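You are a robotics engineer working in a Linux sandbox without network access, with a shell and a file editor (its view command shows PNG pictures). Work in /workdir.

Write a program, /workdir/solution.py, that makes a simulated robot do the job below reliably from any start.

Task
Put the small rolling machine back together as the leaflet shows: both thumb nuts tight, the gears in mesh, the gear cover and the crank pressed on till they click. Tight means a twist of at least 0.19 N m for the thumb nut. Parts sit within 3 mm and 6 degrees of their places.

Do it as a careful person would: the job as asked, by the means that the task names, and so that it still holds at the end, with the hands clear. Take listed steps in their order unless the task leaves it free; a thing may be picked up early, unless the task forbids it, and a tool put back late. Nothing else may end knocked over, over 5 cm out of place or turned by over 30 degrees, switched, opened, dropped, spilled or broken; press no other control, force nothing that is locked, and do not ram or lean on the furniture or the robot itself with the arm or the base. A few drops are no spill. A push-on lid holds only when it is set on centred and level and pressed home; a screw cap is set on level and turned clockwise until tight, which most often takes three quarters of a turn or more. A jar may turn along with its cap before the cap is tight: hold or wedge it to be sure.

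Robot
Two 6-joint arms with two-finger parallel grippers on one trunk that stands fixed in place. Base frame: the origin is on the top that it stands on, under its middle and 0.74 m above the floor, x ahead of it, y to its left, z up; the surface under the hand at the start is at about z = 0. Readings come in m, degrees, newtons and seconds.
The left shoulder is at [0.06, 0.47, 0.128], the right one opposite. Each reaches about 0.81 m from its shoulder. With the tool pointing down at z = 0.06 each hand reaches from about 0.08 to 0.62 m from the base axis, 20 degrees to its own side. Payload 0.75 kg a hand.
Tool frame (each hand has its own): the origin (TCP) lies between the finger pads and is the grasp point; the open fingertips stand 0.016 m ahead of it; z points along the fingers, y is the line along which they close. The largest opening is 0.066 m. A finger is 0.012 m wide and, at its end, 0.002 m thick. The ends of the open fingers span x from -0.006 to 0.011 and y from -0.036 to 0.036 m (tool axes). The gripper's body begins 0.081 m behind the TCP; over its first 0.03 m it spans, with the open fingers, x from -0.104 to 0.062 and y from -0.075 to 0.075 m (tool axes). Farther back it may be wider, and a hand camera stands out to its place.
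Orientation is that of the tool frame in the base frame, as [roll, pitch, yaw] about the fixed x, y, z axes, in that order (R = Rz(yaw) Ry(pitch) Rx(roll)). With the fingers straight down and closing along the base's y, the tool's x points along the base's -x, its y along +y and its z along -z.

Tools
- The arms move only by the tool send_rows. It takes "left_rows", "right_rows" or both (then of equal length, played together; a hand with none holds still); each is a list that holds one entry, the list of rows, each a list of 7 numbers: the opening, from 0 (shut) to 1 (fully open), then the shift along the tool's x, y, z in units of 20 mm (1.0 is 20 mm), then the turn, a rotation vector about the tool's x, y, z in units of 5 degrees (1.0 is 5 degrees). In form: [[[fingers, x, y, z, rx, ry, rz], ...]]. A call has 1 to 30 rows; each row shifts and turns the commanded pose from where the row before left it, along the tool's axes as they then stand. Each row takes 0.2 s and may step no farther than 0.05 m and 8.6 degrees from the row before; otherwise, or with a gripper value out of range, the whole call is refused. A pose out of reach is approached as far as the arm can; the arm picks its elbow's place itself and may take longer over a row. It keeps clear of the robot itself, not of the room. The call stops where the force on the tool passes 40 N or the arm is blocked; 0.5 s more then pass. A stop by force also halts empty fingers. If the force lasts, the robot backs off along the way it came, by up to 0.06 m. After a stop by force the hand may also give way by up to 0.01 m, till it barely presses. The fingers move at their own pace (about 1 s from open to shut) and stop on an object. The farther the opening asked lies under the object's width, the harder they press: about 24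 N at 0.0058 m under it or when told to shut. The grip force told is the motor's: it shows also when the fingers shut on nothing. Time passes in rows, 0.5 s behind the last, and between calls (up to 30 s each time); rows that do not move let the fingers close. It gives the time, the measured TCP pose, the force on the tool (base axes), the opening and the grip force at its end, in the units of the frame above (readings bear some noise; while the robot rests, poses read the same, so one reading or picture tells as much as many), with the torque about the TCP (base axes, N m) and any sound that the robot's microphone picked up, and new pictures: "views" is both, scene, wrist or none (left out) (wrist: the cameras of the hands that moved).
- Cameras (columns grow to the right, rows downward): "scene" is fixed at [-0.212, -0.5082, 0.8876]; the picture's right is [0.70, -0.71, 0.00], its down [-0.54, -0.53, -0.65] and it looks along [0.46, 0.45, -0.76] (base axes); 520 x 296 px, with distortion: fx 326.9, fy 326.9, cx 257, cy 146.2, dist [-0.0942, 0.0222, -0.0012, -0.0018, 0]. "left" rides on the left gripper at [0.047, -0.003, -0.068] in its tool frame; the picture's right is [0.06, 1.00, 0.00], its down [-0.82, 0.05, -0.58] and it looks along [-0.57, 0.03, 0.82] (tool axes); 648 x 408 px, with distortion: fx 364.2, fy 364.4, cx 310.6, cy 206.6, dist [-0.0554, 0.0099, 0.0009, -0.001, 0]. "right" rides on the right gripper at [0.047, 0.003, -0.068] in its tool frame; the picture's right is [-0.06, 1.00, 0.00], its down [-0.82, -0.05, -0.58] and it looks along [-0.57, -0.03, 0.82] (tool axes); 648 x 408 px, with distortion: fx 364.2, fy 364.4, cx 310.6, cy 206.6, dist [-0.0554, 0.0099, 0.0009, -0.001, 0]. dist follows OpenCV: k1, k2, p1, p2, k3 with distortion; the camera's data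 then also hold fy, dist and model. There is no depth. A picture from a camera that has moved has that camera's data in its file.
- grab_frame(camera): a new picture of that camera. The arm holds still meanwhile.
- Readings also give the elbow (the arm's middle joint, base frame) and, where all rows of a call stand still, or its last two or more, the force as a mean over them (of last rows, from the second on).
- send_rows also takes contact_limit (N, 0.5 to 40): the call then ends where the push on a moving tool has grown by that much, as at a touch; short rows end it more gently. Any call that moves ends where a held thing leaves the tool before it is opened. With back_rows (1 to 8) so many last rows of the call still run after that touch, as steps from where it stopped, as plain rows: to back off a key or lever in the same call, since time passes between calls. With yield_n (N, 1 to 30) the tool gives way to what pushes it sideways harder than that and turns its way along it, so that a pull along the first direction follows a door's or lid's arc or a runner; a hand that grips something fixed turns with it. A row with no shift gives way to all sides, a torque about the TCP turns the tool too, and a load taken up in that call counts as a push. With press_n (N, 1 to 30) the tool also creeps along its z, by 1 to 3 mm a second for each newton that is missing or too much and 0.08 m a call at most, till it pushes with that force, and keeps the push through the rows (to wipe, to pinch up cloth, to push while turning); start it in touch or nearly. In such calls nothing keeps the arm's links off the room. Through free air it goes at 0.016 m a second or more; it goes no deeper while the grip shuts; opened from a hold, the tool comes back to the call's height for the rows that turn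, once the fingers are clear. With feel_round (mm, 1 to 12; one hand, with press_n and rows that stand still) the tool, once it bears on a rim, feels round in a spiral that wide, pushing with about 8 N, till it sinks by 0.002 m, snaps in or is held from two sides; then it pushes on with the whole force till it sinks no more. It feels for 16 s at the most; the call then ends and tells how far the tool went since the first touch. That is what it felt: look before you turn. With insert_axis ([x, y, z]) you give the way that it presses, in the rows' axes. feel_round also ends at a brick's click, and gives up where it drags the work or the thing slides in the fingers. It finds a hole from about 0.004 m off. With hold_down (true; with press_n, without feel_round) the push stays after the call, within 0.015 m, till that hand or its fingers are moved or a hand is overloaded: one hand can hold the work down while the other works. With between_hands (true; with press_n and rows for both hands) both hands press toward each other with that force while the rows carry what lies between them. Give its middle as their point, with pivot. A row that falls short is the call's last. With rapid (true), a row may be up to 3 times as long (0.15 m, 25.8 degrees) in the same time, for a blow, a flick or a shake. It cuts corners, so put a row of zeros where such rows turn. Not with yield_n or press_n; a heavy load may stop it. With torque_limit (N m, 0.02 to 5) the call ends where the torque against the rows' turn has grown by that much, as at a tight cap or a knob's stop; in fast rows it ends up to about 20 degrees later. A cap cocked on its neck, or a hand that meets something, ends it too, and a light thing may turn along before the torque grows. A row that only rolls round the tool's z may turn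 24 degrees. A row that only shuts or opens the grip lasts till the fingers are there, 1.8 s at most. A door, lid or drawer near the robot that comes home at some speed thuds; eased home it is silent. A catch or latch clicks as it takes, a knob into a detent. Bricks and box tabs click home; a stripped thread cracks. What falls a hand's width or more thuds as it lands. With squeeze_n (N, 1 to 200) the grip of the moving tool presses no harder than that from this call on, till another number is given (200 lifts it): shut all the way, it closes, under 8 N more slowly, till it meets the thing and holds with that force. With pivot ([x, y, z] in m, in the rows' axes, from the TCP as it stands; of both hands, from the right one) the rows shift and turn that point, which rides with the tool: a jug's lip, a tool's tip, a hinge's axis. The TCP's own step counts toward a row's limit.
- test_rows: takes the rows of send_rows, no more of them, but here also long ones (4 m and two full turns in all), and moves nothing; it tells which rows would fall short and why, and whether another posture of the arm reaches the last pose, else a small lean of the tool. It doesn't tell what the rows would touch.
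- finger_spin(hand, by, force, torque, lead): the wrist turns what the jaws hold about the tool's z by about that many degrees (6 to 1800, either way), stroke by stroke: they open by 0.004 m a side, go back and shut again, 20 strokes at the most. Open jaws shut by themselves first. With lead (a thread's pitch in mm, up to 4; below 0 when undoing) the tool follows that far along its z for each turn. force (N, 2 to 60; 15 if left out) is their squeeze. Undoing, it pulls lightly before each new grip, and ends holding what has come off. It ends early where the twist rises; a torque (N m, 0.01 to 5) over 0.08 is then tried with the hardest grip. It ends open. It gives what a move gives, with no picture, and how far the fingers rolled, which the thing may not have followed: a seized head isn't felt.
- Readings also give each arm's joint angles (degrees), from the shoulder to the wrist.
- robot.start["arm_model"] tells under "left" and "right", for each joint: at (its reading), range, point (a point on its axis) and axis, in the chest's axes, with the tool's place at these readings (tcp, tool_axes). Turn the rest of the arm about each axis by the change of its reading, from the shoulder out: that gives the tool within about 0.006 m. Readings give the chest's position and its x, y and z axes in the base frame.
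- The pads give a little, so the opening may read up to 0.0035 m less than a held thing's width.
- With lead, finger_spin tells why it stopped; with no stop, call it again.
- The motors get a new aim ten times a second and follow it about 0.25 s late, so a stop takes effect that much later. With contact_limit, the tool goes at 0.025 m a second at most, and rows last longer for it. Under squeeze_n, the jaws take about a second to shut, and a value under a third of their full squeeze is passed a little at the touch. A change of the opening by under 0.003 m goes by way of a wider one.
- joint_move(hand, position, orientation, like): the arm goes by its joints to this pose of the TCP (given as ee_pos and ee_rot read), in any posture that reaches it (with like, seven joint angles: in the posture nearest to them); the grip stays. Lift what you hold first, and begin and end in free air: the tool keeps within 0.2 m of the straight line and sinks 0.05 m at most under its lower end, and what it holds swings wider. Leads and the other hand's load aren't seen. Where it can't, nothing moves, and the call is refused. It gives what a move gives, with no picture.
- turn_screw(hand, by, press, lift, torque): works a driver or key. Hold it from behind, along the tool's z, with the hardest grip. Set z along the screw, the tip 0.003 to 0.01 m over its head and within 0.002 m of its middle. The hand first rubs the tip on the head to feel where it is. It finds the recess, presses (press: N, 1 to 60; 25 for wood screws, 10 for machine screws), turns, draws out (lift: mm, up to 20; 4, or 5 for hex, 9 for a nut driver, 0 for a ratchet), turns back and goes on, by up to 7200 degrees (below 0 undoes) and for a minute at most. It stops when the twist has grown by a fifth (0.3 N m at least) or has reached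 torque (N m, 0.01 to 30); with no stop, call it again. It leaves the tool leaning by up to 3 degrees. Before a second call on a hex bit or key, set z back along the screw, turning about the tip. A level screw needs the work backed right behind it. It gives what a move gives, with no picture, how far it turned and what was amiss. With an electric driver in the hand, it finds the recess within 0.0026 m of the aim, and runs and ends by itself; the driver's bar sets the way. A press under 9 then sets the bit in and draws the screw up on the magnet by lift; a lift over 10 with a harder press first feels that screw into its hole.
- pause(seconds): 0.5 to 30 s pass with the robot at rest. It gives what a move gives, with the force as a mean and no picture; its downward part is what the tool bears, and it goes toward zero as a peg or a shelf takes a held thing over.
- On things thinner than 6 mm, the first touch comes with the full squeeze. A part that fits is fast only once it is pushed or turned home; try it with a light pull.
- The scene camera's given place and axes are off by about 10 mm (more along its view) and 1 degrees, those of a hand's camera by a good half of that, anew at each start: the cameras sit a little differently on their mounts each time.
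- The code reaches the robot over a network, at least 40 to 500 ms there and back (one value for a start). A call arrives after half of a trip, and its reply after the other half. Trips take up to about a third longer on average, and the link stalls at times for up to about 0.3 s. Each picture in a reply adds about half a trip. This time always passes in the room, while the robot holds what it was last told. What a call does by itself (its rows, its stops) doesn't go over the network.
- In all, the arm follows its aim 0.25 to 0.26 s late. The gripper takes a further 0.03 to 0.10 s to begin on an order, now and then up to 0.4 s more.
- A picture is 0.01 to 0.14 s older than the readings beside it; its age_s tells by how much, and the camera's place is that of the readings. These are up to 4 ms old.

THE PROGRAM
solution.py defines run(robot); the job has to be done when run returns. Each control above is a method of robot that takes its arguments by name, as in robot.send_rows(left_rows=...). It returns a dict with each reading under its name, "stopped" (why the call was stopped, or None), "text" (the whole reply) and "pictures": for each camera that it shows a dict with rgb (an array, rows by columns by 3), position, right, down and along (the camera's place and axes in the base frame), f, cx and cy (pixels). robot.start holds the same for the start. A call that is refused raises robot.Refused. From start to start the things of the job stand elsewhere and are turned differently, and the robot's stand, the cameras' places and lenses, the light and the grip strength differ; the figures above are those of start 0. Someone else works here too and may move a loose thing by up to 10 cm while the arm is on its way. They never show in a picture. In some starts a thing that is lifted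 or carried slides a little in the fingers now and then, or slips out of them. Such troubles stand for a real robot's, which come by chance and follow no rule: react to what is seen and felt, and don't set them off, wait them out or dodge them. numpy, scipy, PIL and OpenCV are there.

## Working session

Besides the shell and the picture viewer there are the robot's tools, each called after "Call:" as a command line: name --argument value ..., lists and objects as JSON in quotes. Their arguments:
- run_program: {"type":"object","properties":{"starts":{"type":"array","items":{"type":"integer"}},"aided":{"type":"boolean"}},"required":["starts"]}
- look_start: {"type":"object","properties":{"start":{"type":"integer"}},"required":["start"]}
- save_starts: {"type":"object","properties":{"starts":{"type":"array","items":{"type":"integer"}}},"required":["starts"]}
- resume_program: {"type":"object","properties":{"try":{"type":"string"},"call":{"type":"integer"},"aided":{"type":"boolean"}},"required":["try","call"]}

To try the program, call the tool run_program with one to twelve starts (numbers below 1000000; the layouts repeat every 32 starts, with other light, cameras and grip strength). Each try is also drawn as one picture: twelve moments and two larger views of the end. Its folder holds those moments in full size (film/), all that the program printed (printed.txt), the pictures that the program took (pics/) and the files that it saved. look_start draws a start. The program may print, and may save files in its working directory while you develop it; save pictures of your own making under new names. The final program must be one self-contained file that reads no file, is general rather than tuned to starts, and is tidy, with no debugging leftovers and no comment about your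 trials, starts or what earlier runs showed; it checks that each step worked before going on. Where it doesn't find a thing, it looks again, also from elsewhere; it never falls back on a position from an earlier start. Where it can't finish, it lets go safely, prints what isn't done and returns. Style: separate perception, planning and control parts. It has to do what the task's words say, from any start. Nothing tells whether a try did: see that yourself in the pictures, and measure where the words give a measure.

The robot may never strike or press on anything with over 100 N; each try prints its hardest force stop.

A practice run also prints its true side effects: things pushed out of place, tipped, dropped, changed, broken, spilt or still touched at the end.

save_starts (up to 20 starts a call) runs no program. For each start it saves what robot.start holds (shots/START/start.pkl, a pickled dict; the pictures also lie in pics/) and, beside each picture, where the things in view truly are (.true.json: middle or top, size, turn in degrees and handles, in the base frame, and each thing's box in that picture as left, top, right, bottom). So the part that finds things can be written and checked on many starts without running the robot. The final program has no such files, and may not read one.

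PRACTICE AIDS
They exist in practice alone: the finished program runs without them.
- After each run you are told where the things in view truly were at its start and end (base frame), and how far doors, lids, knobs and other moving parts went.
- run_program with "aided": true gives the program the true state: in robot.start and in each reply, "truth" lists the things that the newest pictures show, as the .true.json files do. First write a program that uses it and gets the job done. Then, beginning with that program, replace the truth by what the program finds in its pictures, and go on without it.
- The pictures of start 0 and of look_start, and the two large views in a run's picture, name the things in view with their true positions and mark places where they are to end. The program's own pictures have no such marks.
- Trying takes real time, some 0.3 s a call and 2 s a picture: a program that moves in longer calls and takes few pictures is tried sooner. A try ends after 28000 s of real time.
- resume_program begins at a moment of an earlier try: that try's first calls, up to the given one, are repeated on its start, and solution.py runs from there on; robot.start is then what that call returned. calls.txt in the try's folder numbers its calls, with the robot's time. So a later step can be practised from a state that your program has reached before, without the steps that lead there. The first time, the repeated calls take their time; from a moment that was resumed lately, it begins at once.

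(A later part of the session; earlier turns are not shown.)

```bash
cd /workdir; cat src/e_scan.py src/g_plan.py
```

```text
# ---------------------------------------------------------------------------
# Perception: finding things anywhere on the table
# ---------------------------------------------------------------------------

def sheet_of(xs, ys):
    """A grid of points on the table."""
    return np.stack(np.meshgrid(xs, ys, [0.0], indexing="ij"), -1)[:, :, 0]


class Overhead:
    """A picture's edges as they would lie on level planes, to slide outlines over."""

    CELL, LAYER, HALF, MARGIN = 1.5 * MM, 4 * MM, 190, 80

    def __init__(self, picture):
        self.picture = picture
        eye, along = picture.pose[:3, 3], picture.pose[:3, 2]
        self.grid = sheet_of(*(eye + 0.8 * eye[2] * along)[:2, None] + np.arange(-self.HALF, self.HALF) * self.CELL)
        wood, seen = (cv2.blur(image, (101, 101)) for image in picture.colour_at("wood", self.grid))
        self.on_table = wood > 0.2 * seen + 0.02
        self.tone = cv2.GaussianBlur(np.sqrt(picture.light) * 255, (0, 0), 0.5)

    @lru_cache(10)
    def layer(self, level):
        points = apply(inv(self.picture.pose), self.grid + level * self.LAYER * Z).astype(np.float32)
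        pixels = self.picture.project(points)
        free = cv2.erode(sample(self.picture.free, pixels), np.ones((3, 3))) > 0.99
        tone = sample(self.tone, pixels)
        gy, gx = cv2.Sobel(tone, -1, 1, 0) / 4, cv2.Sobel(tone, -1, 0, 1) / 4
        return edge_channels(gx, gy, 1.0), free

    @lru_cache(100)
    def answer(self, level, sector, signed):
        """How well each cell fits an edge whose normal lies in a sector of 15 degrees, in hundredths."""
        channels, free = self.layer(level)
        angle, first = (sector * 15 * DEG, 2) if signed else (sector * 30 * DEG, 0)
        fit = np.float32(np.cos(angle)) * channels[..., first] + np.float32(np.sin(angle)) * channels[..., first + 1]
        fit = cv2.blur(cv2.dilate(100 * fit * np.abs(fit), np.ones((3, 3))), (2, 2), anchor=(0, 0))
        return np.pad(np.where(free, fit, 25).astype(np.int16), self.MARGIN)

    def candidates(self, shape, rest, most):
        """(score, pose) where the outline of a thing that rests like this fits best."""
        points, normals, signs = outline(shape, rest)
        middle = (points.min(0) + points.max(0)) / 2 * [1, 1, 0]
        period = shape.period if lean_of(rest) < DEG else 2 * np.pi
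        n = int(period * norm((points - middle)[:, :2]).max() / (4 * MM)) + 1
        size = 2 * self.HALF
        best, turns = np.full((size, size), -9999, np.int16), np.zeros((size, size))
        for yaw in np.arange(n) * period / n:
            cells = np.rint((points - middle) @ rot(-yaw * Z) / [self.CELL, self.CELL, self.LAYER]).astype(int)
            sectors = np.rint((normals + yaw) / (15 * DEG)).astype(int) % np.where(signs, 24, 12)
            total = np.zeros((size, size), np.int16)
            for (i, j, level), sector, sign in zip(cells + [self.MARGIN, self.MARGIN, 0], sectors, signs):
                total += self.answer(level, sector, sign != 0)[i:i + size, j:j + size]
            turns[total > best] = yaw
            best = np.maximum(best, total)
        best, found = best * self.on_table, []
        for _ in range(most):
            i, j = np.unravel_index(best.argmax(), best.shape)
            found.append((best[i, j] / len(points) / 100, upright(self.grid[i, j], turns[i, j]) @ pose(p=-middle) @ rest))
            best[max(i - 10, 0):i + 11, max(j - 10, 0):j + 11] = 0
        return found


def outline(shape, rest, most=64):
    """Points, directions of the normals and signs of the level edges that a resting thing shows from above."""
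    points, tangents, signs = shape.edges(apply(inv(rest), 5 * Z))
    hidden = sum(shape.hides(points, apply(inv(rest), [np.cos(a), np.sin(a), 2]), -0.35 * MM) for a in range(6))
    hidden[len(shape.points):] = 0
    keep = np.flatnonzero((np.abs(tangents @ rest[2, :3]) < 0.3) & (hidden < 2))
    keep = keep[np.unique(np.linspace(0, len(keep) - 1, most).astype(int))]
    tangents = tangents[keep] @ rest[:3, :3].T
    return apply(rest, points[keep]), np.arctan2(-tangents[:, 0], tangents[:, 1]), signs[keep]


def stands_free(picture, thing):
    """Whether a thing is mostly in view, with bare wood round it."""
    if picture.shows(apply(thing.pose, thing.shape.points)).mean() < 0.6:
        return False
    outside = np.ones(picture.free.shape, np.uint8)
    for solid in thing.shape.solid_corners:
        pixels = np.rint(picture.pixels(apply(thing.pose, solid))).astype(np.int32)
        cv2.fillConvexPoly(outside, cv2.convexHull(pixels), 0)
    gap = cv2.distanceTransform(outside, cv2.DIST_L2, 3) * norm(thing.middle - picture.pose[:3, 3]) / picture.focal[0]
    band = (gap > 4 * MM) & (gap < 12 * MM)
    return picture.colours["wood"][band].sum() > 0.35 * picture.free[band].sum()


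def rest_spread(shape, T, across, up=1.5, lean=0.4):
    """The spread of a resting thing whose place is known to so many mm."""
    turn = 0 if shape.period == 0 and lean_of(T) < DEG else 8 if shape is GEAR else 3
    return spread_about(inv(T) @ pose(p=T[:3, 3]), across, across, up, lean, lean, turn)


def sightings(overhead, shape, rest, known=(), rough=False):
    """Fits of the things of one shape that a picture seems to show, apart from known things."""
    picture, fits = overhead.picture, []
    for score, T in overhead.candidates(shape, rest, 2 if shape.corners.max() > 0.03 else 5):
        thing = Thing(shape, T)
        if score < 0.33 or any(other.distance(thing.middle) < 5 * MM for other in known) \
                or not stands_free(picture, thing):
            continue
        spread = rest_spread(shape, T, 4, 10, 3) if rough else rest_spread(shape, T, 2.5)
        guesses = [T, T @ upright((0, 0, 0), np.pi)] if len(shape.flanks) > 1 and shape is not CRANK else [T]
        fits.append(max((locate(picture, shape, guess, spread, known) for guess in guesses), key=lambda f: f.support))
    return [fit for fit in fits if fit.support > 0.62]


class Search:
    """Gathers the sightings of wanted things from many pictures and weighs them."""

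    SURE, LIKELY = 0.55, 0.12

    def __init__(self, wanted, rests, known=()):
        self.wanted, self.rests, self.known = wanted, rests, list(known)
        self.hunches = []

    def add(self, picture):
        overhead, sure = Overhead(picture), self.found(self.SURE)
        for shape in self.missing(self.SURE):
            for rest in self.rests(shape):
                for fit in sightings(overhead, shape, rest, self.known + sure):
                    thing, merit = Thing(shape, fit.pose), fit.support - 0.6
                    quality = merit / norm(thing.middle - picture.pose[:3, 3]) ** 2
                    self.hunches.append((thing, merit, quality))

    def found(self, least=LIKELY):
        """The things that were seen well enough, no two in one place and no more than are wanted."""
        def total(thing):
            return sum(merit for other, merit, _ in self.hunches
                       if other.shape is thing.shape and norm(other.middle - thing.middle) < 15 * MM)

        chosen = []
        for thing, _, quality in sorted(self.hunches, key=lambda hunch: (-round(total(hunch[0]), 6), -hunch[2])):
            room = sum(other.shape is thing.shape for other in chosen) < self.wanted[thing.shape]
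            if room and total(thing) >= least and all(other.distance(thing.middle) > 5 * MM for other in chosen):
                chosen.append(thing)
        return chosen

    def missing(self, least=LIKELY):
        shapes = [thing.shape for thing in self.found(least)]
        return [shape for shape, count in self.wanted.items() if shapes.count(shape) < count]


def rack_guesses(pictures, racked):
    """Likely poses of the rack, from where blue wipers and black tubes stand."""
    cell, margin = 3 * MM, 30
    grid = sheet_of(np.arange(-0.1, 0.65, cell), np.arange(-0.3, 0.7, cell))
    columns = {}
    for shape, colour in ((WIPER, "blue"), (TUBE, "black")):
        hits, seen = np.sum([picture.colour_at(colour, grid + z * Z)
                             for picture in pictures for z in (0.035, 0.065, 0.095, 0.12)], 0)
        columns[shape] = np.pad(cv2.dilate(hits / (seen + 3), np.ones((3, 3))), margin)
    guesses = []
    for yaw in np.arange(0, 360, 2) * DEG:
        total = 0
        for shape, place in racked:
            if shape in columns:
                i, j = np.rint(rot(yaw * Z) @ place * MM / cell).astype(int)[:2] + margin
                total = total + columns[shape][i:i + grid.shape[0], j:j + grid.shape[1]] * (1 + (shape is WIPER))
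        guesses.append((np.max(total), upright(grid.reshape(-1, 3)[np.argmax(total)], yaw)))
    chosen = []
    for _, T in sorted(guesses, key=lambda guess: -guess[0]):
        if all(abs(wrap(yaw_of(T) - yaw_of(other))) > 20 * DEG for other in chosen):
            chosen.append(T)
    return chosen[:3]


class TableMap:
    """Where the pictures have shown bare table, and what follows for wall, leaflets and clutter."""

    CELL = 4 * MM
    XS, YS = np.arange(-0.2, 0.8, CELL), np.arange(-0.8, 0.8, CELL)
    NEAREST_LEAFLET, NEAREST_WALL = 0.41, 0.57

    def __init__(self):
        self.grid = sheet_of(self.XS, self.YS)
        self.wood, self.seen = np.zeros((2,) + self.grid.shape[:2])

    def add(self, picture, things):
        wood, seen = picture.colour_at("wood", self.grid)
        eye = picture.pose[:3, 3]
        seen *= norm(self.grid - eye) < 0.52
        cells = seen > 0
        for thing in things:
            seen[cells] *= ~thing.hides(self.grid[cells], eye)
        self.wood += wood * seen
        self.seen += seen

    def covered(self, things, margin):
        """The cells under things or within a margin of them."""
        image = np.zeros(self.wood.shape, np.uint8)
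        for thing in things:
            cells = (apply(thing.pose, thing.shape.corners)[:, 1::-1] - [self.YS[0], self.XS[0]]) / self.CELL
            cv2.fillConvexPoly(image, cv2.convexHull(np.rint(cells).astype(np.int32)), 1)
        return cv2.distanceTransform(1 - image, cv2.DIST_L2, 3) * self.CELL <= margin

    def clear(self, things):
        """Count the places of these things as table: they are allowed for as things."""
        cells = self.covered(things, 16 * MM)
        self.wood[cells] = self.seen[cells] = 1

    @property
    def bare(self):
        return self.wood > 0.4 * self.seen + 0.3

    def wall(self):
        """How far to the left the table is known to reach."""
        bare = cv2.morphologyEx(self.bare.astype(np.uint8), cv2.MORPH_OPEN, np.ones((5, 5)))
        rows = bare[(self.XS > 0.15) & (self.XS < 0.6)].sum(0) >= 15
        return max(self.NEAREST_WALL, self.YS[rows].max(initial=0))

    def leaflet_front(self):
        """For each y, the x at which a leaflet may begin."""
        bare = cv2.morphologyEx(self.bare.astype(np.uint8), cv2.MORPH_OPEN, np.ones((5, 5)))
        bare[self.XS < self.NEAREST_LEAFLET] = 1
        blocked = cv2.dilate(bare, np.ones((12, 1)), anchor=(0, 0)) == 0
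        blocked[-1] = True
        return self.XS[blocked.argmax(0)]

    def obstacles(self):
        """Points on the leaning leaflets, and over whatever else is not bare table."""
        front = self.leaflet_front()
        foot = np.c_[cv2.erode(front[None], np.ones((1, 3)))[0], self.YS, 0 * front][::3]
        leaflets = [foot + z * np.array([LEAFLET_LEAN, 0, 1]) for z in np.linspace(0, LEAFLET_HEIGHT, 15)]
        strange = cv2.erode(((self.seen > 0.5) & ~self.bare).astype(np.uint8), np.ones((2, 2))) > 0
        strange &= (self.XS[:, None] < front - 0.01) & (self.XS[:, None] > 0.0) & (self.YS < -0.25)
        low = self.grid[::2, ::2][strange[::2, ::2]]
        far = sheet_of(np.arange(0.17, 0.45, 0.025), np.arange(-0.8, -0.42, 0.025)).reshape(-1, 3)
        return np.vstack(leaflets + [low + z * Z for z in (0.015, 0.04)] + [far + z * Z for z in (0.07, 0.115)])

    def free_spots(self, things, radius):
        """Places on bare table with so much room round them."""
        free = (self.bare & ~self.covered(things, 0)).astype(np.uint8)
        room = cv2.distanceTransform(cv2.morphologyEx(free, cv2.MORPH_CLOSE, np.ones((2, 2))), cv2.DIST_L2, 3)
        return self.grid[::5, ::5][room[::5, ::5] * self.CELL > radius]


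# ---------------------------------------------------------------------------
# Planning: free room, routes and views
# ---------------------------------------------------------------------------

DOWN = np.diag([-1.0, 1.0, -1.0])


def tool_frame(p, yaw, tilt=0.0):
    """A tool with level closing line; a tilt above 0 makes its camera look down more steeply."""
    return pose(rot(yaw * Z) @ DOWN @ rot(tilt * Y), p)


class Space:
    """The room that is free for an arm with a given hand and load."""

    FAR = 0.025

    def __init__(self, chain, points, wall, floor, hand, load):
        self.chain, self.hand, self.load = chain, hand, load
        self.points, self.wall, self.floor = points, wall, floor
        self.tree = cKDTree(points)

    def hand_gap(self, T):
        """The least distance of the hand and its load from the things."""
        gap = self.FAR
        for shape, place in [(self.hand, T)] + ([(self.load.shape, T @ self.load.pose)] if self.load else []):
            low, high = shape.bounds + [[-self.FAR], [self.FAR]]
            offsets = self.points - apply(place, (low + high) / 2)
            local = offsets[np.einsum("nk,nk->n", offsets, offsets) < norm(high - low) ** 2 / 4] @ place[:3, :3]
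            local = local[np.all(np.abs(local) < (high - low) / 2, 1)] + (low + high) / 2
            if len(local):
                gap = min(gap, shape.distance(local).min())
        return gap

    def line_gap(self, a, b):
        """The least distance of a line from the things."""
        return self.tree.query(np.linspace(a, b, int(norm(b - a) / 0.015) + 2), distance_upper_bound=0.08)[0].min()

    def gap(self, q, table=True):
        """The least distance of arm, hand and load from things, wall and table."""
        T, axes, joints = self.chain.links(q + self.chain.slack(q))
        corners = apply(T, self.hand.corners)
        body = corners[self.hand.corners[:, 2] < -0.015]
        if self.load:
            corners = np.vstack([corners, apply(T @ self.load.pose, self.load.shape.corners)])
        shoulder, _, elbow, wrist = joints[:4]
        crook = shoulder + rot(-0.195 * axes[1]) @ (elbow - shoulder)
        gaps = [self.hand_gap(T), (corners if table else body)[:, 2].min() - self.floor,
                self.wall - corners[:, 1].max(),
                self.wall - max(crook[1] + 0.005 + 0.045 * abs(axes[1, 1]), wrist[1] + 0.03)]
        for a, b, radius in ((shoulder, crook, 0.035), (crook, elbow, 0.035), (elbow, wrist, 0.035)):
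            gaps.append(self.line_gap(a, b) - radius)
        return min(gaps)

    def sweep_is_free(self, a, b, margin, ends):
        """Whether a move by the joints keeps the margin; near the route's ends less will do."""
        n = int(travel(a, b) / 0.02) + 2
        for i in np.argsort(np.arange(1, n + 1) * 0.618 % 1):
            q = a + (b - a) * (i + 1) / n
            wanted = min([margin] + [gap - MM + 6 * margin * travel(q, end) for end, gap in ends])
            if self.gap(q) < wanted:
                return False
        return True

    def ways_out(self, q):
        """(cost, waypoints) of moves that lift the hand out from among the things."""
        T = self.chain.true_pose(q)
        inward = unit((self.chain.shoulder - T[:3, 3]) * [1, 1, 0])
        first = self.chain.joints_for(shift(z=0.03) @ T)
        ways = [(0.0, [q])]
        for rise, back in itertools.product((0.03, 0.08, 0.14, 0.22), (0.0, 0.06, -0.06)):
            top = self.chain.joints_for(pose(p=rise * Z + back * inward) @ T)
            if top is not None and np.abs(top - q).max() < 80 * DEG:
                ways.append((rise + abs(back), [q, top] if first is None or rise < 0.05 else [q, first, top]))
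        return ways

    def route(self, start, goal, margin):
        """Joint waypoints from start to goal: straight if that is free, else over or round the things."""
        ends = [(start, self.gap(start)), (goal, self.gap(goal))]
        known = {}

        def free(*path):
            for a, b in zip(path, path[1:]):
                key = (a.tobytes(), b.tobytes())
                if key not in known:
                    known[key] = self.sweep_is_free(a, b, margin, ends)
                if not known[key]:
                    return False
            return True

        outs, homes = self.ways_out(start), self.ways_out(goal)
        for (_, out), (_, home) in sorted(itertools.product(outs, homes), key=lambda p: p[0][0] + p[1][0])[:60]:
            if free(*out) and free(*home) and free(out[-1], home[-1]):
                return (out + home[::-1])[1:]
        trees = [[way for _, way in ways if free(*way)] for ways in (outs, homes)]
        rng = np.random.default_rng(0)
        for n in range(900):
            grown, other = trees[n % 2], trees[1 - n % 2]
            q = grown[rng.integers(len(grown))][-1] + rng.normal(size=6) * rng.choice([3, 8, 20]) * DEG
            q = np.clip(q + rng.uniform(0, 0.4) * (other[0][0] - q), Chain.LOW, Chain.HIGH)
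            way, back = (min(tree, key=lambda way: travel(way[-1], q)) for tree in (grown, other))
            if free(way[-1], q):
                grown.append(way + [q])
                if free(q, back[-1]):
                    path = (way + [q] + back[::-1])[::-1 if n % 2 else 1]
                    for i in range(len(path) - 2, 0, -1):
                        if free(path[i - 1], path[i + 1]):
                            del path[i]
                    return path[1:]
        return None


def travel(a, b):
    """About how far the hand's outermost points go between two sets of joints."""
    return np.abs(b - a) @ [0.45, 0.45, 0.4, 0.22, 0.22, 0.12]


def arm_points(chain, q):
    """An arm that stands still, as an obstacle for the other one."""
    T, _, (shoulder, _, elbow, wrist, *_) = chain.links(q + chain.slack(q))
    things = [Thing(ARM_HAND, T)]
    for a, b in ((shoulder, elbow), (elbow, wrist)):
        along = unit(b - a)
        across = unit(np.cross(along, [0.1, 0.2, 1.3]))
        things.append(Thing(ARM_LINK, pose(np.c_[across, np.cross(along, across), along], a)))
    return np.vstack([thing.skin for thing in things])


def strain(q):
    """A cost that grows as joints near their limits and the wrist twists."""
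    room = np.minimum(q - Chain.LOW, Chain.HIGH - q)
    return np.sum(np.maximum(0, 1 - room / (12 * DEG)) ** 2) + 0.15 * q[3] ** 2 + 0.05 * q[5] ** 2


def view_joints(chain, mount, target, distance, bearing, slant, roll):
    """Joints that show a target a little above the picture's middle, clear of the fingers.

    The camera stands at a slant off the vertical, on a bearing counted from that of the shoulder.
    """
    bearing += yaw_to(chain.shoulder - target)
    towards = -np.array([np.sin(slant) * np.cos(bearing), np.sin(slant) * np.sin(bearing), np.cos(slant)])
    eye = target - distance * towards
    right = unit(np.cross(rot((yaw_to(eye - chain.shoulder) + roll) * Z)[:, 0], towards))
    R = np.c_[right, np.cross(towards, right), towards] @ rot(-14 * DEG * X)
    return chain.joints_for(pose(R, eye) @ inv(mount))


def plan_view(space, screens, mount, target, distance, bearing, slant):
    """Joints for a view of a target past the screens, as near to the wished one as may be; None if there are none."""
    changes = itertools.product((0, 0.03, 0.06, 0.1, 0.16), (0, 0.4, -0.4, 1.2, -1.2, np.pi), (0, -0.25, 0.25, 0.5),
                                (0, 0.6, -0.6, 1.2, -1.2, 2, -2, 3))
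    best, least = None, np.inf
    for cost, (farther, aside, lower, roll) in sorted((np.abs(c) @ [8, 0.7, 2, 0.2], c) for c in changes):
        if cost > least:
            break
        q = view_joints(space.chain, mount, target, distance + farther, bearing + aside, slant + lower, roll)
        if q is None or cost + strain(q) > least or space.gap(q) < 18 * MM:
            continue
        eye = (space.chain.true_pose(q) @ mount)[:3, 3]
        if not any(thing.hides(target + 0.01 * np.array([X, Y, -X, -Y]), eye).any() for thing in screens):
            best, least = q, cost + strain(q)
    return best


class Coverage:
    """Chooses views that show what has not been looked at, the likeliest places first."""

    def __init__(self, cells, weights, arms):
        self.cells, self.weights = cells, weights / weights.sum()
        self.views = []
        targets = sheet_of(np.arange(-0.04, 0.62, 0.11), np.arange(-0.44, 0.6, 0.11)).reshape(-1, 3)
        angles = (0, 0, 0), (0, 0.55, 0), (np.pi, 0.4, 0), (1.6, 0.45, 0), (-1.6, 0.45, 0), (0, 0.1, 1.5), (0, 0.1, -1.5)
        for arm, target, view in itertools.product(arms, targets, angles):
            q = view_joints(arm.chain, arm.mount, target, 0.35 + 0.06 * view[1], *view)
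            if q is not None and strain(q) < 1:
                self.views.append((arm, q, self.shown(arm.preview(q))))

    def shown(self, picture):
        return picture.shows(self.cells) & (norm(self.cells - picture.pose[:3, 3]) < 0.45)

    def add(self, picture, things):
        shown = self.shown(picture)
        for thing in things:
            shown[shown] &= ~thing.hides(self.cells[shown], picture.pose[:3, 3])
        self.weights[shown] *= 0.2

    def next_view(self, active):
        """(gain, arm, joints) of the best view that is left, which is then spent."""
        gains = [self.weights[shown].sum() * (1 if arm is active else 0.5) / (1 + travel(arm.q, q))
                 for arm, q, shown in self.views]
        arm, q, shown = self.views.pop(np.argmax(gains))
        return self.weights[shown].sum(), arm, q
```

```bash
cd /workdir; cat src/h_grasp.py src/i_arm.py
```

```text
# ---------------------------------------------------------------------------
# Planning: grips that suit both where a part waits and where it goes
# ---------------------------------------------------------------------------

PAD = np.array([1.0, 0.0, 9.0]) * MM
TIP_ENDS = np.array([[-5, 0, 16], [9.5, 0, 16]]) * MM
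TILTS = np.array([0] + [sign * tilt for tilt in (9, 18, 24, 30, 36, 42, 50) for sign in (1, -1)]) * DEG
SPARE, RELEASE = 12 * MM, 9 * MM


@dataclass
class Berth:
    """A pose of a part, which it enters and leaves straight up and down over so much height."""
    pose: np.ndarray
    rise: float = 30 * MM


def grip_on(shape, turn, tilt, lowest=-np.inf, pad=PAD):
    """The tool's pose in a part's frame, with the fingertips no lower than given."""
    T = tool_frame((0, 0, 0), turn, tilt) @ pose(p=-pad)
    return shift(z=max(HANDLING[shape].tips * MM, lowest) - apply(T, TIP_ENDS)[:, 2].min()) @ T


def hand_on(shape):
    """The room that a hand takes as it holds a part and lets go of it."""
    return hand_shape(HANDLING[shape].width, RELEASE / MM)


def clearing(shape):
    """How far the hand rises from a grip until it is clear of the part."""
    return shape.bounds[1, 2] - HANDLING[shape].tips * MM + 14 * MM


def column_cost(space, T, rise, wanted):
    """The cost of moving the tool straight up and down over a pose."""
    joints = [space.chain.joints_for(shift(z=h) @ T) for h in (0, rise / 2, rise)]
    if any(q is None for q in joints) or np.abs(joints[0] - joints[-1]).max() > 70 * DEG:
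        return np.inf
    least = np.inf
    for q in joints:
        least = min(least, space.gap(q, table=False))
        if least < 0.5 * MM:
            return np.inf
    return max(map(strain, joints)) + 3 * max(0, 1 - least / wanted) ** 2


def softness(chain, T):
    """A cost for fine work far out, where the arm gives way."""
    return (norm((T[:3, 3] - chain.shoulder)[:2]) / 0.52) ** 6


def place_options(space, shape, grip, goal):
    """(cost, pose) of the part at its goal, in all its like-looking turns, the best first."""
    period = shape.period or np.pi / 12
    poses = [goal.pose @ upright((0, 0, 0), k * period) for k in range(round(2 * np.pi / period))]
    costs = [column_cost(space, T @ grip, max(goal.rise, clearing(shape)), 6 * MM) for T in poses]
    return sorted(((cost, T) for cost, T in zip(costs, poses) if cost < np.inf), key=lambda option: option[0])


def plan_grip(space, shape, source, goal):
    """(cost, grip) of the best grip for carrying a part from one berth to another; the cost may be endless."""
    best = np.inf, None
    lowest = 1.2 * MM - min(source.pose[2, 3], goal.pose[2, 3])
    turns = HANDLING[shape].turns or np.arange(24) * np.pi / 12
    for tilt in TILTS:
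        fixed = 2 * abs(tilt) + softness(space.chain, goal.pose) + 0.45 * softness(space.chain, source.pose)
        if tilt < 0 and (is_tall(shape) or shape is PLATE):
            fixed += 8 * tilt ** 2
        if best[0] < fixed:
            continue
        grips = [grip_on(shape, turn, tilt, lowest) for turn in turns]
        costs = [column_cost(space, source.pose @ grip, max(source.rise, clearing(shape)), 10 * MM) for grip in grips]
        for k in np.argsort(costs)[:2 if shape.period > TOOTH else 1]:
            if fixed + costs[k] < best[0]:
                for cost, _ in place_options(space, shape, grips[k], goal)[:1]:
                    best = min(best, (fixed + costs[k] + cost, grips[k]), key=lambda option: option[0])
    return best


def plan_relay(giver, taker, shape, source, goal, spots):
    """(cost, berth) of a place on the table where one arm can leave a part for the other."""
    def farness(spot):
        return sum(softness(space.chain, pose(p=spot)) for space in (giver, taker))

    best, tried = (np.inf, None), []
    for spot in sorted(spots, key=farness):
        if best[0] < 2.0 + 0.3 * len(tried) or len(tried) == 8:
            break
        if all(norm(spot - other) > 0.05 for other in tried):
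            tried.append(spot)
            for yaw in np.arange(0, shape.period, 45 * DEG) if shape.period else [0]:
                berth = Berth(upright(spot, yaw))
                cost = plan_grip(taker, shape, berth, goal)[0]
                if cost < best[0]:
                    best = min(best, (cost + plan_grip(giver, shape, source, berth)[0], berth), key=lambda o: o[0])
    return best


def plan_inspection(space, preview, machine, spread, point, hover):
    """Lookouts from which the camera sees the machine past the load, each with its height over the hover."""
    home, options, given = space.chain.joints_for(hover), [], []
    if home is None:
        raise Trouble("the machine is out of reach")
    offsets = [np.zeros(3)] + [r * np.array([np.cos(a), np.sin(a), 0])
                               for r in (0.03, 0.05, 0.08, 0.12, 0.17) for a in (np.arange(8) * np.pi / 4)]
    for rise, offset in itertools.product((0, 0.025, 0.055), offsets):
        T = pose(p=machine.pose[:3, :3] @ offset + rise * Z) @ hover
        q = space.chain.joints_for(T)
        if q is not None and np.abs(q - home).max() < 50 * DEG:
            doubt, count = doubt_left(preview(q), machine, spread, point, [Thing(space.load.shape, T @ space.load.pose)])
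            cost = doubt / (0.25 * MM) + 3 * max(0, 1 - count / 90) + (norm(offset) + rise) / 0.08 + strain(q)
            options.append((cost + 2 * (space.load.shape is WIPER and abs(offset[1]) < 0.02), T, rise))
    for cost, T, rise in sorted(options, key=lambda option: option[0]):
        if any(norm(T[:3, 3] - other) < 0.05 for other in given):
            continue
        joints = [space.chain.joints_for(blend(T, shift(z=rise) @ hover, t)) for t in np.arange(7) / 6]
        if all(q is not None and space.gap(q) > wanted * MM for q, wanted in zip(joints, (6, 2, 1, 0, 0, -0.5, -0.5))):
            say("inspection", (T - hover)[:3, 3] / MM @ machine.pose[:3, :3], "cost %.2f" % cost)  #dev
            given.append(T[:3, 3])
            yield T, rise
    yield hover, 0.0


def plan_stroke(space, nut):
    """(cost, grips) for the longest clockwise turn of a nut; the grips are in the nut's frame."""
    best = np.inf, None
    turns = -np.arange(24) * np.pi / 12
    for tilt in TILTS:
        fixed = 3 * abs(tilt) + softness(space.chain, nut)
        if best[0] < fixed + 1:
            break
        grips = [grip_on(NUT, turn, tilt, 9.5 * MM, PAD * Z) for turn in turns]
        joints = [space.chain.joints_for(nut @ grip) for grip in grips]
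        free = [q is not None and np.all(np.minimum(q - Chain.LOW, Chain.HIGH - q) > 2 * DEG)
                and space.gap(q) > 2.5 * MM for q in joints]
        for first in np.flatnonzero(free):
            run = [first]
            while len(run) < 23 and free[(run[-1] + 1) % 24] \
                    and np.abs(joints[(run[-1] + 1) % 24] - joints[run[-1]]).max() < 45 * DEG:
                run.append((run[-1] + 1) % 24)
            cost = fixed + 20 / max(len(run) - 1, 0.01)
            if len(run) > 4 and cost < best[0] and column_cost(space, nut @ grips[first], 0.035, 6 * MM) < np.inf:
                best = cost, [grips[k] for k in run]
    return best


def plan_nudge(space, machine, side):
    """(cost, poses) on which shut fingertips reach in beside a wiper that leans outward and push it upright."""
    best = np.inf, None
    for yaw, tilt, height in itertools.product((90, -90, 75, -75, 105, -105), (35, -35, 45, -45, 60, -60, 75, -75), (80, 62)):
        face = np.sign(yaw * tilt)
        T = tool_frame((0, 0, 0), yaw * DEG, tilt * DEG) @ shift(-(8.7 if tilt > 0 else -1.2) * MM, 0, -16 * MM)
        poses = [machine @ pose(p=np.array([side * (SLOT_X + x), face * y, height]) * MM) @ T
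                 for x, y in ((12, 55), (12, 6), (4.3, 6))]
        joints = [space.chain.joints_for(T) for T in poses]
        if all(q is not None and space.gap(q) > gap * MM for q, gap in zip(joints, (10, 1, -4))):
            cost = max(map(strain, joints)) + softness(space.chain, machine) + (abs(tilt) + abs(abs(yaw) - 90) * 3 - height) / 90
            best = min(best, (cost, poses), key=lambda option: option[0])
    return best


# ---------------------------------------------------------------------------
# Control: one arm
# ---------------------------------------------------------------------------

FULL_OPENING = 0.066


class Dropped(Trouble):
    """A part has left the fingers."""

    def __init__(self, part):
        super().__init__("the %s slipped out of the fingers" % part.shape.name)
        self.part = part


class Arm:
    """Moves an arm by its joints, allowing for their friction, and takes its pictures."""

    PLAY = np.array([0.35, 0.48, 0.41, 0.16, 0.12, 0.33]) * DEG
    STILL = np.array([0.1, 0.1, 0.13, 0.1, 0.1, 0.15]) * DEG

    def __init__(self, robot, side):
        self.robot, self.side = robot, side
        shoulder = np.add(robot.start["chest position"], robot.start["arm_model"][side]["point"][1])
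        self.chain = Chain(side, shoulder)
        self.read(robot.start)
        self.mount = inv(self.chain.forward(self.q)) @ Picture(robot.start["pictures"][side]).pose
        self.aim, self.aim_known, self.drift, self.grip = self.q, False, np.zeros(6), 1.0
        self.load, self.last_picture, self.snaps = None, None, 0

    def read(self, reply):
        self.reply = reply
        R = Rotation.from_euler("xyz", reply[self.side + "_ee_rot"], degrees=True).as_matrix()
        rough = np.delete(reply[self.side + "_joint angles"], 2) * DEG
        q = self.chain.inverse(pose(R, reply[self.side + "_ee_pos"]))
        self.q = q if q is not None and np.abs(q - rough).max() < DEG else rough
        self.opening = reply[self.side + "_opening"]
        self.force = np.array(reply[self.side + "_contact_force"])
        self.torque = np.array(reply[self.side + "_wrist_torque"])

    @property
    def tool(self):
        return self.chain.true_pose(self.q)

    @property
    def held(self):
        """The load where it is now."""
        return Thing(self.load.shape, self.tool @ self.load.pose)

    def bias(self, q):
        """How far a joint's aim must lie from it to bear the arm's weight."""
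        upper, _, hand = self.chain.levers(q)
        prior = [0, -0.68 - 0.5 * upper - 0.4 * hand, -0.47 - 0.7 * upper + 0.6 * hand, 0, 0.2 * upper - hand, 0]
        return np.array(prior) * DEG + self.drift

    def take_aim(self, aim):
        """Give the arm an aim outright, so that the rows go on from a known one; tells whether it took it."""
        T = self.chain.forward(aim)
        angles = Rotation.from_matrix(T[:3, :3]).as_euler("xyz", degrees=True)
        try:
            self.read(self.robot.joint_move(hand=self.side, position=T[:3, 3].tolist(), orientation=angles.tolist(),
                                            like=list(self.reply[self.side + "_joint angles"])))
        except self.robot.Refused:
            return False
        self.aim, self.aim_known, self.drift = aim, True, np.zeros(6)
        return True

    def draw_in(self):
        """Take a first aim, a little up and with the elbow well bent."""
        here = self.chain.forward(self.q)
        for back in (0.0, 0.03, 0.06, 0.09, 0.12):
            inward = unit((self.chain.shoulder - here[:3, 3]) * [1, 1, 0])
            aim = self.chain.inverse(pose(p=0.025 * Z + back * inward) @ here)
            if aim is not None and aim[2] > 45 * DEG and self.take_aim(aim):
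                return

    def rows_along(self, aims, pace):
        rows, last = [], self.aim
        for q in aims:
            n = 1
            while True:
                poses = [self.chain.forward(last + (q - last) * i / n) for i in range(n + 1)]
                steps = np.array([untwist(inv(A) @ B) for A, B in zip(poses, poses[1:])])
                excess = max(norm(steps[:, :3]).max() / pace, norm(steps[:, 3:]).max() / (8.3 * DEG))
                if excess <= 1:
                    break
                n = max(n + 1, int(n * excess))
            for i, step in enumerate(steps):
                row = np.r_[self.grip, step[:3] / 0.02, step[3:] / (5 * DEG)]
                rows.append((row.tolist(), last + (q - last) * (i + 1) / n))
            last = q
        return rows

    def send(self, aims, pace=0.04, **options):
        """Send the joints through these aims; tells why the arm stopped, if it did."""
        rows = self.rows_along(aims, pace)
        for first in range(0, len(rows), 30):
            batch = rows[first:first + 30]
            self.read(self.robot.send_rows(**{self.side + "_rows": [[row for row, _ in batch]]}, **options))
            stopped = self.reply["stopped"] or ("out of reach" if "out of reach" in self.reply["text"] else None)
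            self.aim, self.aim_known = (self.q, False) if stopped else (batch[-1][1], self.aim_known)
            self.snaps += "snap" in self.reply["text"] or "click" in self.reply["text"]
            if self.load and self.opening < 0.4 * HANDLING[self.load.shape].width * MM:
                part, self.load = self.held, None
                raise Dropped(part)
            if stopped:
                return stopped
        return None

    def follow(self, path, free=True, **options):
        """Go through joint readings, with the aim ahead of each joint by its friction."""
        aims, last, sense = [], self.q, np.zeros(6)
        for q in path:
            moves = np.abs(q - last) > self.STILL
            sense = np.where(moves, np.sign(q - last), sense)
            aims.append(q + self.bias(q) + sense * self.PLAY)
            last = np.where(moves, q, last)
        stopped = self.send(aims + aims[-1:], **options)
        if free and not stopped:
            lead = self.aim - self.q - self.bias(self.q)
            expected = np.where(sense != 0, sense * self.PLAY, np.clip(lead, -self.PLAY, self.PLAY))
            self.drift = np.clip(self.drift + 0.55 * (lead - expected), -2.5 * DEG, 2.5 * DEG)
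        return stopped

    def joints_for(self, T):
        q = self.chain.joints_for(T)
        if q is None:
            raise Trouble("a pose is out of reach")
        return q

    def move(self, T, pace=0.012, **options):
        """Move the tool straight to a pose."""
        A = self.tool
        n = int(max(norm(T[:3, 3] - A[:3, 3]) / (0.8 * pace), norm(untwist(inv(A) @ T)[3:]) / (6 * DEG))) + 1
        return self.follow([self.joints_for(blend(A, T, (i + 1) / n)) for i in range(n)], **options)

    def settle(self, T, across=0.9 * MM, up=1.0 * MM, turn=0.6 * DEG, point=(0, 0, 0), tries=6, free=True):
        """Repeat a move until a point of the tool is near enough; the demand eases with each try."""
        for n in range(tries):
            miss, ease = apply(T, point) - apply(self.tool, point), 1 + 0.12 * n
            if norm(miss[:2]) < across * ease and abs(miss[2]) < up * ease \
                    and norm(untwist(inv(T) @ self.tool)[3:]) < turn * ease:
                break
            self.follow([self.joints_for(T)], free)

    def set_fingers(self, opening, **options):
        self.grip = float(np.clip(opening / FULL_OPENING, 0, 1))
        self.send([self.aim] * 2, **options)

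    def let_go(self):
        """Open the fingers a little; gives the load as it was left."""
        part, self.load = self.held, None
        self.set_fingers(self.opening + RELEASE)
        return part

    def see_load(self, picture, others=(), fresh=False):
        """Find how the load sits in the fingers now."""
        shape, place = self.load.shape, self.load.pose
        closing = unit(Y - place[1, 2] * place[:3, 2])
        pinch = inv(place) @ pose(np.c_[np.cross(closing, place[:3, 2]), closing, place[:3, 2]], PAD)
        turn = 3 if shape in (GEAR, CRANK) else 0.5
        tight = (1, 0.3, 1, 0.4, 0.7, turn) if fresh else (0.4, 0.1, 0.5, 0.1, 0.2, turn / 3)
        fit = track(picture, shape, self.tool @ place, spread_about(pinch, *tight),
                    spread_about(pinch, 2, 0.3, 3, 0.4, 3, turn), others)
        if fit.support > 0.45:
            self.load.pose = inv(self.tool) @ fit.pose
        return fit.support > 0.45

    def picture(self):
        self.send([self.aim], views="wrist")
        picture = self.last_picture = Picture(self.reply["pictures"][self.side])
        picture.pose, picture.joints = self.tool @ self.mount, self.q
        picture.mask_fingers(self.mount, self.opening)
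        return picture

    def preview(self, q):
        """The last picture's frame, moved to where the camera stands at these joints."""
        picture = copy.copy(self.last_picture)
        picture.pose = self.chain.true_pose(q) @ self.mount
        return picture
```

```bash
cd /workdir; cat src/j_crew.py src/k_fetch.py
```

```text
# ---------------------------------------------------------------------------
# Control: both arms at the bench, moving about and looking
# ---------------------------------------------------------------------------

class Crew:
    """The two arms, of which one works at a time while the other stands aside."""

    def __init__(self, robot):
        self.left, self.right = self.arms = Arm(robot, "left"), Arm(robot, "right")
        self.bench = Bench([arm.chain.shoulder for arm in self.arms])
        self.active = None

    def other(self, arm):
        return self.right if arm is self.left else self.left

    @staticmethod
    def parked(arm):
        return arm.joints_for(tool_frame([0.32, 0.43 * arm.chain.sign, 0.28], -0.15 * arm.chain.sign))

    def space(self, arm, *skip, hand=None):
        """The room that an arm has once the other one stands aside: as it is, or with this bare hand."""
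        other = self.other(arm)
        aside = arm_points(other.chain, self.parked(other) if self.active is other else other.q)
        return Space(arm.chain, np.vstack([self.bench.points(*skip), aside]), self.bench.wall, self.bench.floor,
                     hand or hand_shape(round(arm.opening / MM)), None if hand else arm.load)

    def go(self, arm, q):
        if self.active is self.other(arm):
            self.park(self.active)
        self.active = arm
        for _ in range(3):
            space = self.space(arm)
            route = space.route(arm.q, q, 14 * MM) or space.route(arm.q, q, 5 * MM)
            if route is None:
                raise Trouble("there is no free way for the %s arm" % arm.side)
            stopped = arm.follow(route)
            if not stopped:
                if not arm.aim_known and not arm.load and space.gap(q) > 15 * MM:
                    before = arm.q  #dev
                    arm.take_aim(q + arm.bias(q) - arm.drift)
                    say("retook aim", (before - q) / DEG, (arm.q - q) / DEG)  #dev
                return
            say("go stopped", stopped)  #dev
            arm.move(shift(z=0.02) @ arm.tool)
        raise Trouble("the %s arm is held up: %s" % (arm.side, stopped))

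    def park(self, arm):
        self.go(arm, self.parked(arm))
        self.active = None

    def look(self, arm, target, distance, bearing=0.0, slant=0.3, screens=()):
        """A picture of a target; None if the arm has no view of it."""
        q = plan_view(self.space(arm), screens, arm.mount, target, distance, bearing, slant)
        if q is None:
            return None
        self.go(arm, q)
        return arm.picture()

    def sweep(self, coverage, take_in, enough, most):
        """Take the views of a coverage in turn until enough has been seen, or so many were taken."""
        while most and coverage.views:
            gain, arm, q = coverage.next_view(self.active)
            if enough(gain):
                return
            if self.space(arm).gap(q) > 18 * MM:
                self.go(arm, q)
                picture = arm.picture()
                take_in(picture)
                coverage.add(picture, self.bench.things())
                say("sweep", arm.side, "%.3f" % gain)  #dev
                most -= 1

    def look_for(self, shape, near, known, pictures=(), most=30):
        """Search the table for a thing, first round a likely place."""
        search, cells = Search({shape: 1}, resting, known), table_cells()
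        for picture in pictures:
            search.add(picture)
        for arm in self.arms:
            if not arm.load:
                arm.set_fingers(FULL_OPENING)
            arm.picture()
        coverage = Coverage(cells, np.exp(-norm((cells - near)[:, :2]) / 0.09), self.arms)
        self.sweep(coverage, search.add, lambda _: not search.missing(0.3), most)
        if search.missing():
            raise Trouble("the %s is lost" % shape.name)
        return search.found()[0]

    def find_machine(self):
        """The machine is not where it was: search for it from a safe height."""
        bench, machine = self.bench, self.bench.machine
        bench.floor = bench.FOG
        found = self.look_for(machine.shape, machine.middle, bench.things(machine))
        machine.pose, bench.floor = upright(found.pose[:3, 3] * [1, 1, 0], yaw_of(found.pose)), 0.0
        say("FOUND machine", six(machine.pose))  #dev


def table_cells():
    """Points all over the part of the table that the arms can work on."""
    cells = sheet_of(np.arange(-0.08, 0.56, 0.015), np.arange(-0.42, 0.7, 0.015)).reshape(-1, 3)
    return cells[norm(np.abs(cells) - [0.06, 0.47, 0]) > 0.11]


def resting(shape):
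    """The ways in which a thing may rest; the first is that in which it is laid out."""
    return [shift(z=PLATE_REST), np.eye(4)] if shape is PLATE else [np.eye(4)]


class Survey:
    """The first look round: calibrates both arms, finds the parts and maps the table."""

    VIEWS = (0.3, 0, 0.2), (0.3, 1.4, 0.5), (0.3, -1.4, 0.5), (0.3, 3.1, 0.4), (0.3, 0, 0.55), (0.27, 0, 0)

    def __init__(self, crew):
        self.crew, self.bench = crew, crew.bench
        self.pictures = {arm: [] for arm in crew.arms}

    def run(self):
        crew = self.crew
        for arm in (crew.right, crew.left):
            arm.draw_in()
        crew.park(crew.right)
        for arm in crew.arms:
            self.find_mount(arm)
        self.calibrate(crew.left, HOUSING, np.array([0.24, 0.12, 0]))
        plate = self.find_landmark(crew.left, PLATE, np.array([0.34, -0.04, 0]), rough=False)
        self.align(plate, self.calibrate(crew.right, PLATE, plate[:3, 3]))
        self.take_stock()

    @staticmethod
    def find_mount(arm):
        shots = []
        for opening in (0.03, 0.008, FULL_OPENING):
            arm.set_fingers(opening)
            arm.picture()
            shots.append((Picture(arm.reply["pictures"][arm.side]), arm.opening))
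        arm.mount = fit_mount(shots, arm.mount)

    def find_landmark(self, arm, shape, near, rough):
        """The pose of a large thing, looked for round a likely place."""
        cells, found = table_cells(), []

        def take_in(picture):
            found.extend(fit for fit in sightings(Overhead(picture), shape, resting(shape)[0], rough=rough)
                         if fit.support > 0.75)

        self.crew.sweep(Coverage(cells, np.exp(-norm(cells - near) / 0.06), [arm]), take_in, lambda _: found, 12)
        if not found:
            raise Trouble("the %s was not found" % shape.name)
        return upright(found[0].pose[:3, 3] * [1, 1, 0], yaw_of(found[0].pose)) @ resting(shape)[0]

    def calibrate(self, arm, shape, near):
        """Learn an arm's errors from views all round one thing; gives that thing's pose."""
        for _ in range(3):
            calibration = Calibration(arm.chain, arm.mount, self.find_landmark(arm, shape, near, rough=True))
            pictures = []
            for distance, bearing, slant in self.VIEWS:
                landmark = Thing(shape, calibration.landmark())
                picture = self.crew.look(arm, landmark.middle * [1, 1, 0.6], distance + 0.03 * (shape is PLATE),
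                                         bearing, slant)
                if picture is None:
                    continue
                spread = calibration.spread(arm.q) if calibration.views else \
                    spread_about(inv(landmark.pose) @ picture.pose, 10, 10, 8, 2.5, 2.5, 4)
                fit = locate(picture, shape, landmark.pose, spread)
                if fit.support > 0.65:
                    calibration.add(arm.q, inv(picture.pose) @ fit.pose, fit.information)
                    arm.mount = calibration.mount()
                    pictures.append(picture)
            if len(pictures) >= 4:
                self.pictures[arm] = pictures
                say("calibrated", arm.side, len(pictures), calibration.x[:9] / DEG)  #dev
                return calibration.landmark()
        raise Trouble("the %s arm could not be calibrated" % arm.side)

    def align(self, by_left, by_right):
        """Correct both waists so that the arms agree on where one thing lies."""
        left, right = (np.cross(Z, T[:3, 3] - arm.chain.shoulder)[:2] for arm, T in zip(self.crew.arms, (by_left, by_right)))
        turns = np.linalg.solve(np.c_[left, -right], (by_right - by_left)[:2, 3])
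        say("align", turns / DEG, "yaw left", wrap(yaw_of(by_left) + turns[0] - yaw_of(by_right) - turns[1], np.pi) / DEG)  #dev
        if np.abs(turns).max() < 4.5 * DEG:
            for arm, turn in zip(self.crew.arms, turns):
                arm.chain.offsets = arm.chain.offsets - arm.chain.sign * turn * np.eye(6)[0]

    def take_stock(self):
        crew, bench = self.crew, self.bench
        search, pictures = Search(LOOSE, lambda shape: resting(shape)[:1]), []
        cells = table_cells()
        cells = np.vstack([cells, cells[(cells[:, 1] > 0.1) & (cells[:, 1] < 0.58) & (cells[:, 0] > 0.05)][::2] + 0.08 * Z])
        coverage = Coverage(cells, np.ones(len(cells)), crew.arms)

        def take_in(picture):
            search.add(picture)
            pictures.append(picture)

        for arm, earlier in self.pictures.items():
            for picture in earlier:
                picture.pose = arm.chain.true_pose(picture.joints) @ arm.mount
                take_in(picture)
                coverage.add(picture, bench.things())
        crew.sweep(coverage, take_in, lambda gain: gain < 0.02 and not search.missing(), 24)
        found = search.found()
        for thing in found:
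            thing.pose = upright(thing.pose[:3, 3] * [1, 1, 0], yaw_of(thing.pose)) @ resting(thing.shape)[0]
        if HOUSING in search.missing():
            raise Trouble("the housing was not found")
        bench.machine = next(thing for thing in found if thing.shape is HOUSING)
        bench.parts = [thing for thing in found if thing.shape is not HOUSING]
        bench.fixtures += [Thing(REST, shift(z=-PLATE_REST) @ part.pose) for part in found if part.shape is PLATE]
        for _ in range(4):
            if find_rack(crew, pictures, RACKED):
                break
            crew.sweep(coverage, take_in, lambda _: False, 3)
        else:
            raise Trouble("the rack was not found")
        for picture in pictures:
            bench.table.add(picture, bench.things())
        bench.read_map()
        bench.floor = 0.0


def find_rack(crew, pictures, racked):
    """Find the rack by the parts in it and enter both; tells whether that worked."""
    bench = crew.bench
    for guess in rack_guesses(pictures, racked):
        things = [Thing(shape, guess @ pose(p=np.array(place) * MM)) for shape, place in racked]
        picture = crew.look(crew.left, apply(guess, 0.08 * Z), 0.32, slant=0.35)
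        pictures += [picture] if picture else []
        seen = []
        for thing, (_, place) in zip(things, racked):
            others = [other for other in things if other is not thing] + [Thing(RACK, guess)]
            views = sorted(pictures, key=lambda view: -view.shows(thing.skin).mean())[:3]
            fit = max((locate(view, thing.shape, thing.pose, rest_spread(thing.shape, thing.pose, 5, 1), others)
                       for view in views), key=lambda fit: fit.support * min(fit.count, 80))
            if fit.support > 0.6:
                thing.pose = upright([*fit.pose[:2, 3], thing.pose[2, 3]], yaw_of(guess))
                seen.append((np.array(place[:2]) * MM, fit.pose[:2, 3]))
        say("rack", six(guess), len(seen))  #dev
        if len(seen) >= max(len(racked) - 1, 1):
            bench.rack = Thing(RACK, level_fit(*map(np.array, zip(*seen))) if len(seen) > 2 else guess)
            for thing in things:
                thing.pose = upright(thing.pose[:3, 3], yaw_of(bench.rack.pose))
            bench.parts += things
            return True
    return False


# ---------------------------------------------------------------------------
# Control: fetching parts
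# ---------------------------------------------------------------------------

class Fetcher:
    """Brings a part into the hand of an arm that can take it to its goal."""

    RELAY_COST = 1.5

    def __init__(self, crew):
        self.crew, self.bench = crew, crew.bench
        self.source, self.failures = None, {}

    def fetch(self, shape, goal, twins_goal):
        """Gives the arm that then holds the part."""
        self.failures = dict.fromkeys(self.crew.arms, 0)
        for _ in range(9):
            if not any(part.shape is shape for part in self.bench.parts):
                self.find_again(shape, self.bench.machine.middle)
            arm, part, relay = self.choose([part for part in self.bench.parts if part.shape is shape], goal, twins_goal)
            if not self.take(arm, part, relay or goal):
                self.failures[arm] += 1
            elif relay is None:
                return arm
            else:
                self.put_down(arm, relay)
        raise Trouble("the %s could not be picked up" % shape.name)

    def choose(self, parts, goal, twins_goal):
        """(arm, part, relay) for the part that suits the goal best, with an eye to where its twin has to go."""
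        plans = []
        for part in parts:
            cost, arm, relay = self.plan(part, goal)
            if twins_goal and is_tall(part.shape):
                cost += sum(min(self.plan(twin, twins_goal)[0], 50) for twin in parts if twin is not part)
            plans.append((cost, arm, part, relay))
        cost, *best = min(plans, key=lambda plan: plan[0])
        if cost == np.inf:
            raise Trouble("no arm can bring the %s to its place" % parts[0].shape.name)
        return best

    def space(self, arm, part):
        return self.crew.space(arm, part, hand=hand_on(part.shape))

    def berth_of(self, part):
        if self.bench.machine.distance(part.middle) < 8 * MM:
            return Berth(part.pose, max((LONG_TOP if part.pose[2, 3] > 0.1 else DECK) * MM + 8 * MM - part.pose[2, 3], 0))
        return Berth(part.pose, HANDLING[part.shape].lift * MM)

    def plan(self, part, goal):
        """(cost, arm, relay): who takes the part, and where it is left for the other arm, if it must be."""
        crew, shape, source = self.crew, part.shape, self.berth_of(part)
        spaces = {arm: self.space(arm, part) for arm in crew.arms}
        plans = [(plan_grip(spaces[arm], shape, source, goal)[0] + self.failures[arm], arm, None) for arm in crew.arms]
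        if min(plan[0] for plan in plans) > self.RELAY_COST + 1.5 and shape in LOOSE:
            taker = min(crew.arms, key=lambda arm: softness(arm.chain, goal.pose))
            giver = crew.other(taker)
            cost, relay = plan_relay(spaces[giver], spaces[taker], shape, source, goal, self.spots(part))
            plans.append((cost + self.RELAY_COST + self.failures[giver], giver, relay))
        say("plans", shape.name, ["%.1f" % plan[0] for plan in plans])  #dev
        return min(plans, key=lambda plan: plan[0])

    def spots(self, part):
        radius = norm(part.shape.corners[:, :2]).max()
        for margin in (0.04, 0.025, 0.012):
            spots = self.bench.table.free_spots(self.bench.things(part), radius + margin)
            spots = spots[(spots[:, 0] > 0.1) & (np.abs(spots[:, 1]) < 0.25)]
            if len(spots) > 5:
                break
        return spots

    def sees(self, picture, part, spread):
        """Correct a part's pose by a picture; tells whether it shows the part there."""
        fit = locate(picture, part.shape, part.pose, spread, self.bench.near(part))
        if fit.support < 0.5 or fit.count < 16:
            return False
        if part.shape in (BUSH, NUT, GEAR) and part.pose[2, 3] < 5 * MM:
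            # The size of so small a thing tells less of its distance than the table does.
            sight = fit.pose[:3, 3] - picture.pose[:3, 3]
            fit.pose[:3, 3] += 0.65 * (part.pose[2, 3] - fit.pose[2, 3]) * sight / sight[2]
        part.pose = fit.pose
        return True

    def sight(self, arm, part):
        """Look at a part from near by; if it is not there, search for it and tell so."""
        shape, pictures = part.shape, []
        top = apply(part.pose, [0, 0, shape.bounds[1, 2] - 5 * MM])
        arm.set_fingers(FULL_OPENING)
        for distance, bearing, across in ((0.15, 0, 5), (0.2, 1, 9), (0.2, -1, 9)):
            picture = self.crew.look(arm, top, distance + 0.03 * (shape is PLATE), bearing + self.failures[arm] // 2, 0.4,
                                     self.bench.near(part))
            if picture:
                if self.sees(picture, part, rest_spread(shape, part.pose, across, 1.5, 1.5 if is_tall(shape) else 0.3)):
                    return True
                pictures.append(picture)
        if pictures:
            say("MISSING", shape.name)  #dev
            self.bench.parts.remove(part)
            self.find_again(shape, part.middle, pictures)
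        return not pictures

    def take(self, arm, part, goal):
        """Pick a part up; tells whether the arm then holds it."""
        crew, shape, width = self.crew, part.shape, HANDLING[part.shape].width * MM
        if not self.sight(arm, part):
            return False
        self.source = self.berth_of(part)
        _, grip = plan_grip(self.space(arm, part), shape, self.source, goal)
        if grip is None:
            return False
        arm.set_fingers(width + SPARE)
        crew.go(arm, arm.joints_for(shift(z=max(clearing(shape), 0.025)) @ part.pose @ grip))
        if not self.sees(arm.picture(), part, rest_spread(shape, part.pose, 1.4, 0.8, 0.3)):
            return False
        T = part.pose @ grip
        stopped = arm.move(shift(z=6 * MM) @ T)
        arm.settle(shift(z=6 * MM) @ T, 2 * MM, 2 * MM, DEG, PAD, 2)
        stopped = stopped or arm.move(T)
        arm.settle(T, 1.1 * MM, 0.9 * MM, 0.8 * DEG, PAD)
        if not stopped and norm(apply(arm.tool, PAD) - apply(T, PAD)) < 3.5 * MM:
            arm.set_fingers(0)
        say("pick", arm.side, shape.name, "tilt %.0f" % (np.arcsin(grip[2, 0]) / DEG), six(inv(T) @ arm.tool), "open", arm.opening, arm.reply[arm.side + "_grasp_force"], arm.force)  #dev
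        if not -3.5 * MM < arm.opening - width < 2.5 * MM:
            arm.set_fingers(width + SPARE)
            arm.move(shift(z=clearing(shape)) @ T)
            arm.aim_known = False
            return False
        astray = untwist(inv(arm.tool) @ T) * [1, 0, 1, 0, 1, shape is CRANK]
        arm.load = Thing(shape, twist(astray) @ inv(grip))
        self.bench.parts.remove(part)
        arm.move(shift(z=self.source.rise) @ arm.tool)
        arm.see_load(arm.picture(), fresh=True)
        return True

    def put_down(self, arm, berth):
        """Stand the load on a berth and enter it as a part that waits."""
        shape = arm.load.shape
        options = place_options(self.crew.space(arm, hand=hand_on(shape)), shape, inv(arm.load.pose), berth)
        place = options[0][1] if options else berth.pose
        self.crew.go(arm, arm.joints_for(shift(z=berth.rise) @ place @ inv(arm.load.pose)))
        arm.see_load(arm.picture())
        T = place @ inv(arm.load.pose)
        arm.move(shift(z=berth.rise) @ T)
        arm.settle(shift(z=berth.rise) @ T, point=arm.load.pose[:3, 3], up=3 * MM, tries=3)
        arm.move(shift(z=-1.5 * MM) @ T, pace=0.005, free=False)
        part = arm.let_go()
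        part.pose = upright([*part.pose[:2, 3], place[2, 3]], yaw_of(part.pose))
        self.bench.parts.append(part)
        arm.move(shift(z=max(clearing(shape), 0.025)) @ arm.tool)

    def find_again(self, shape, near, pictures=()):
        """Look for a part that has been moved or dropped, and enter it."""
        self.bench.parts.append(self.crew.look_for(shape, near, self.bench.things(), pictures))
        say("FOUND", shape.name, six(self.bench.parts[-1].pose))  #dev
```

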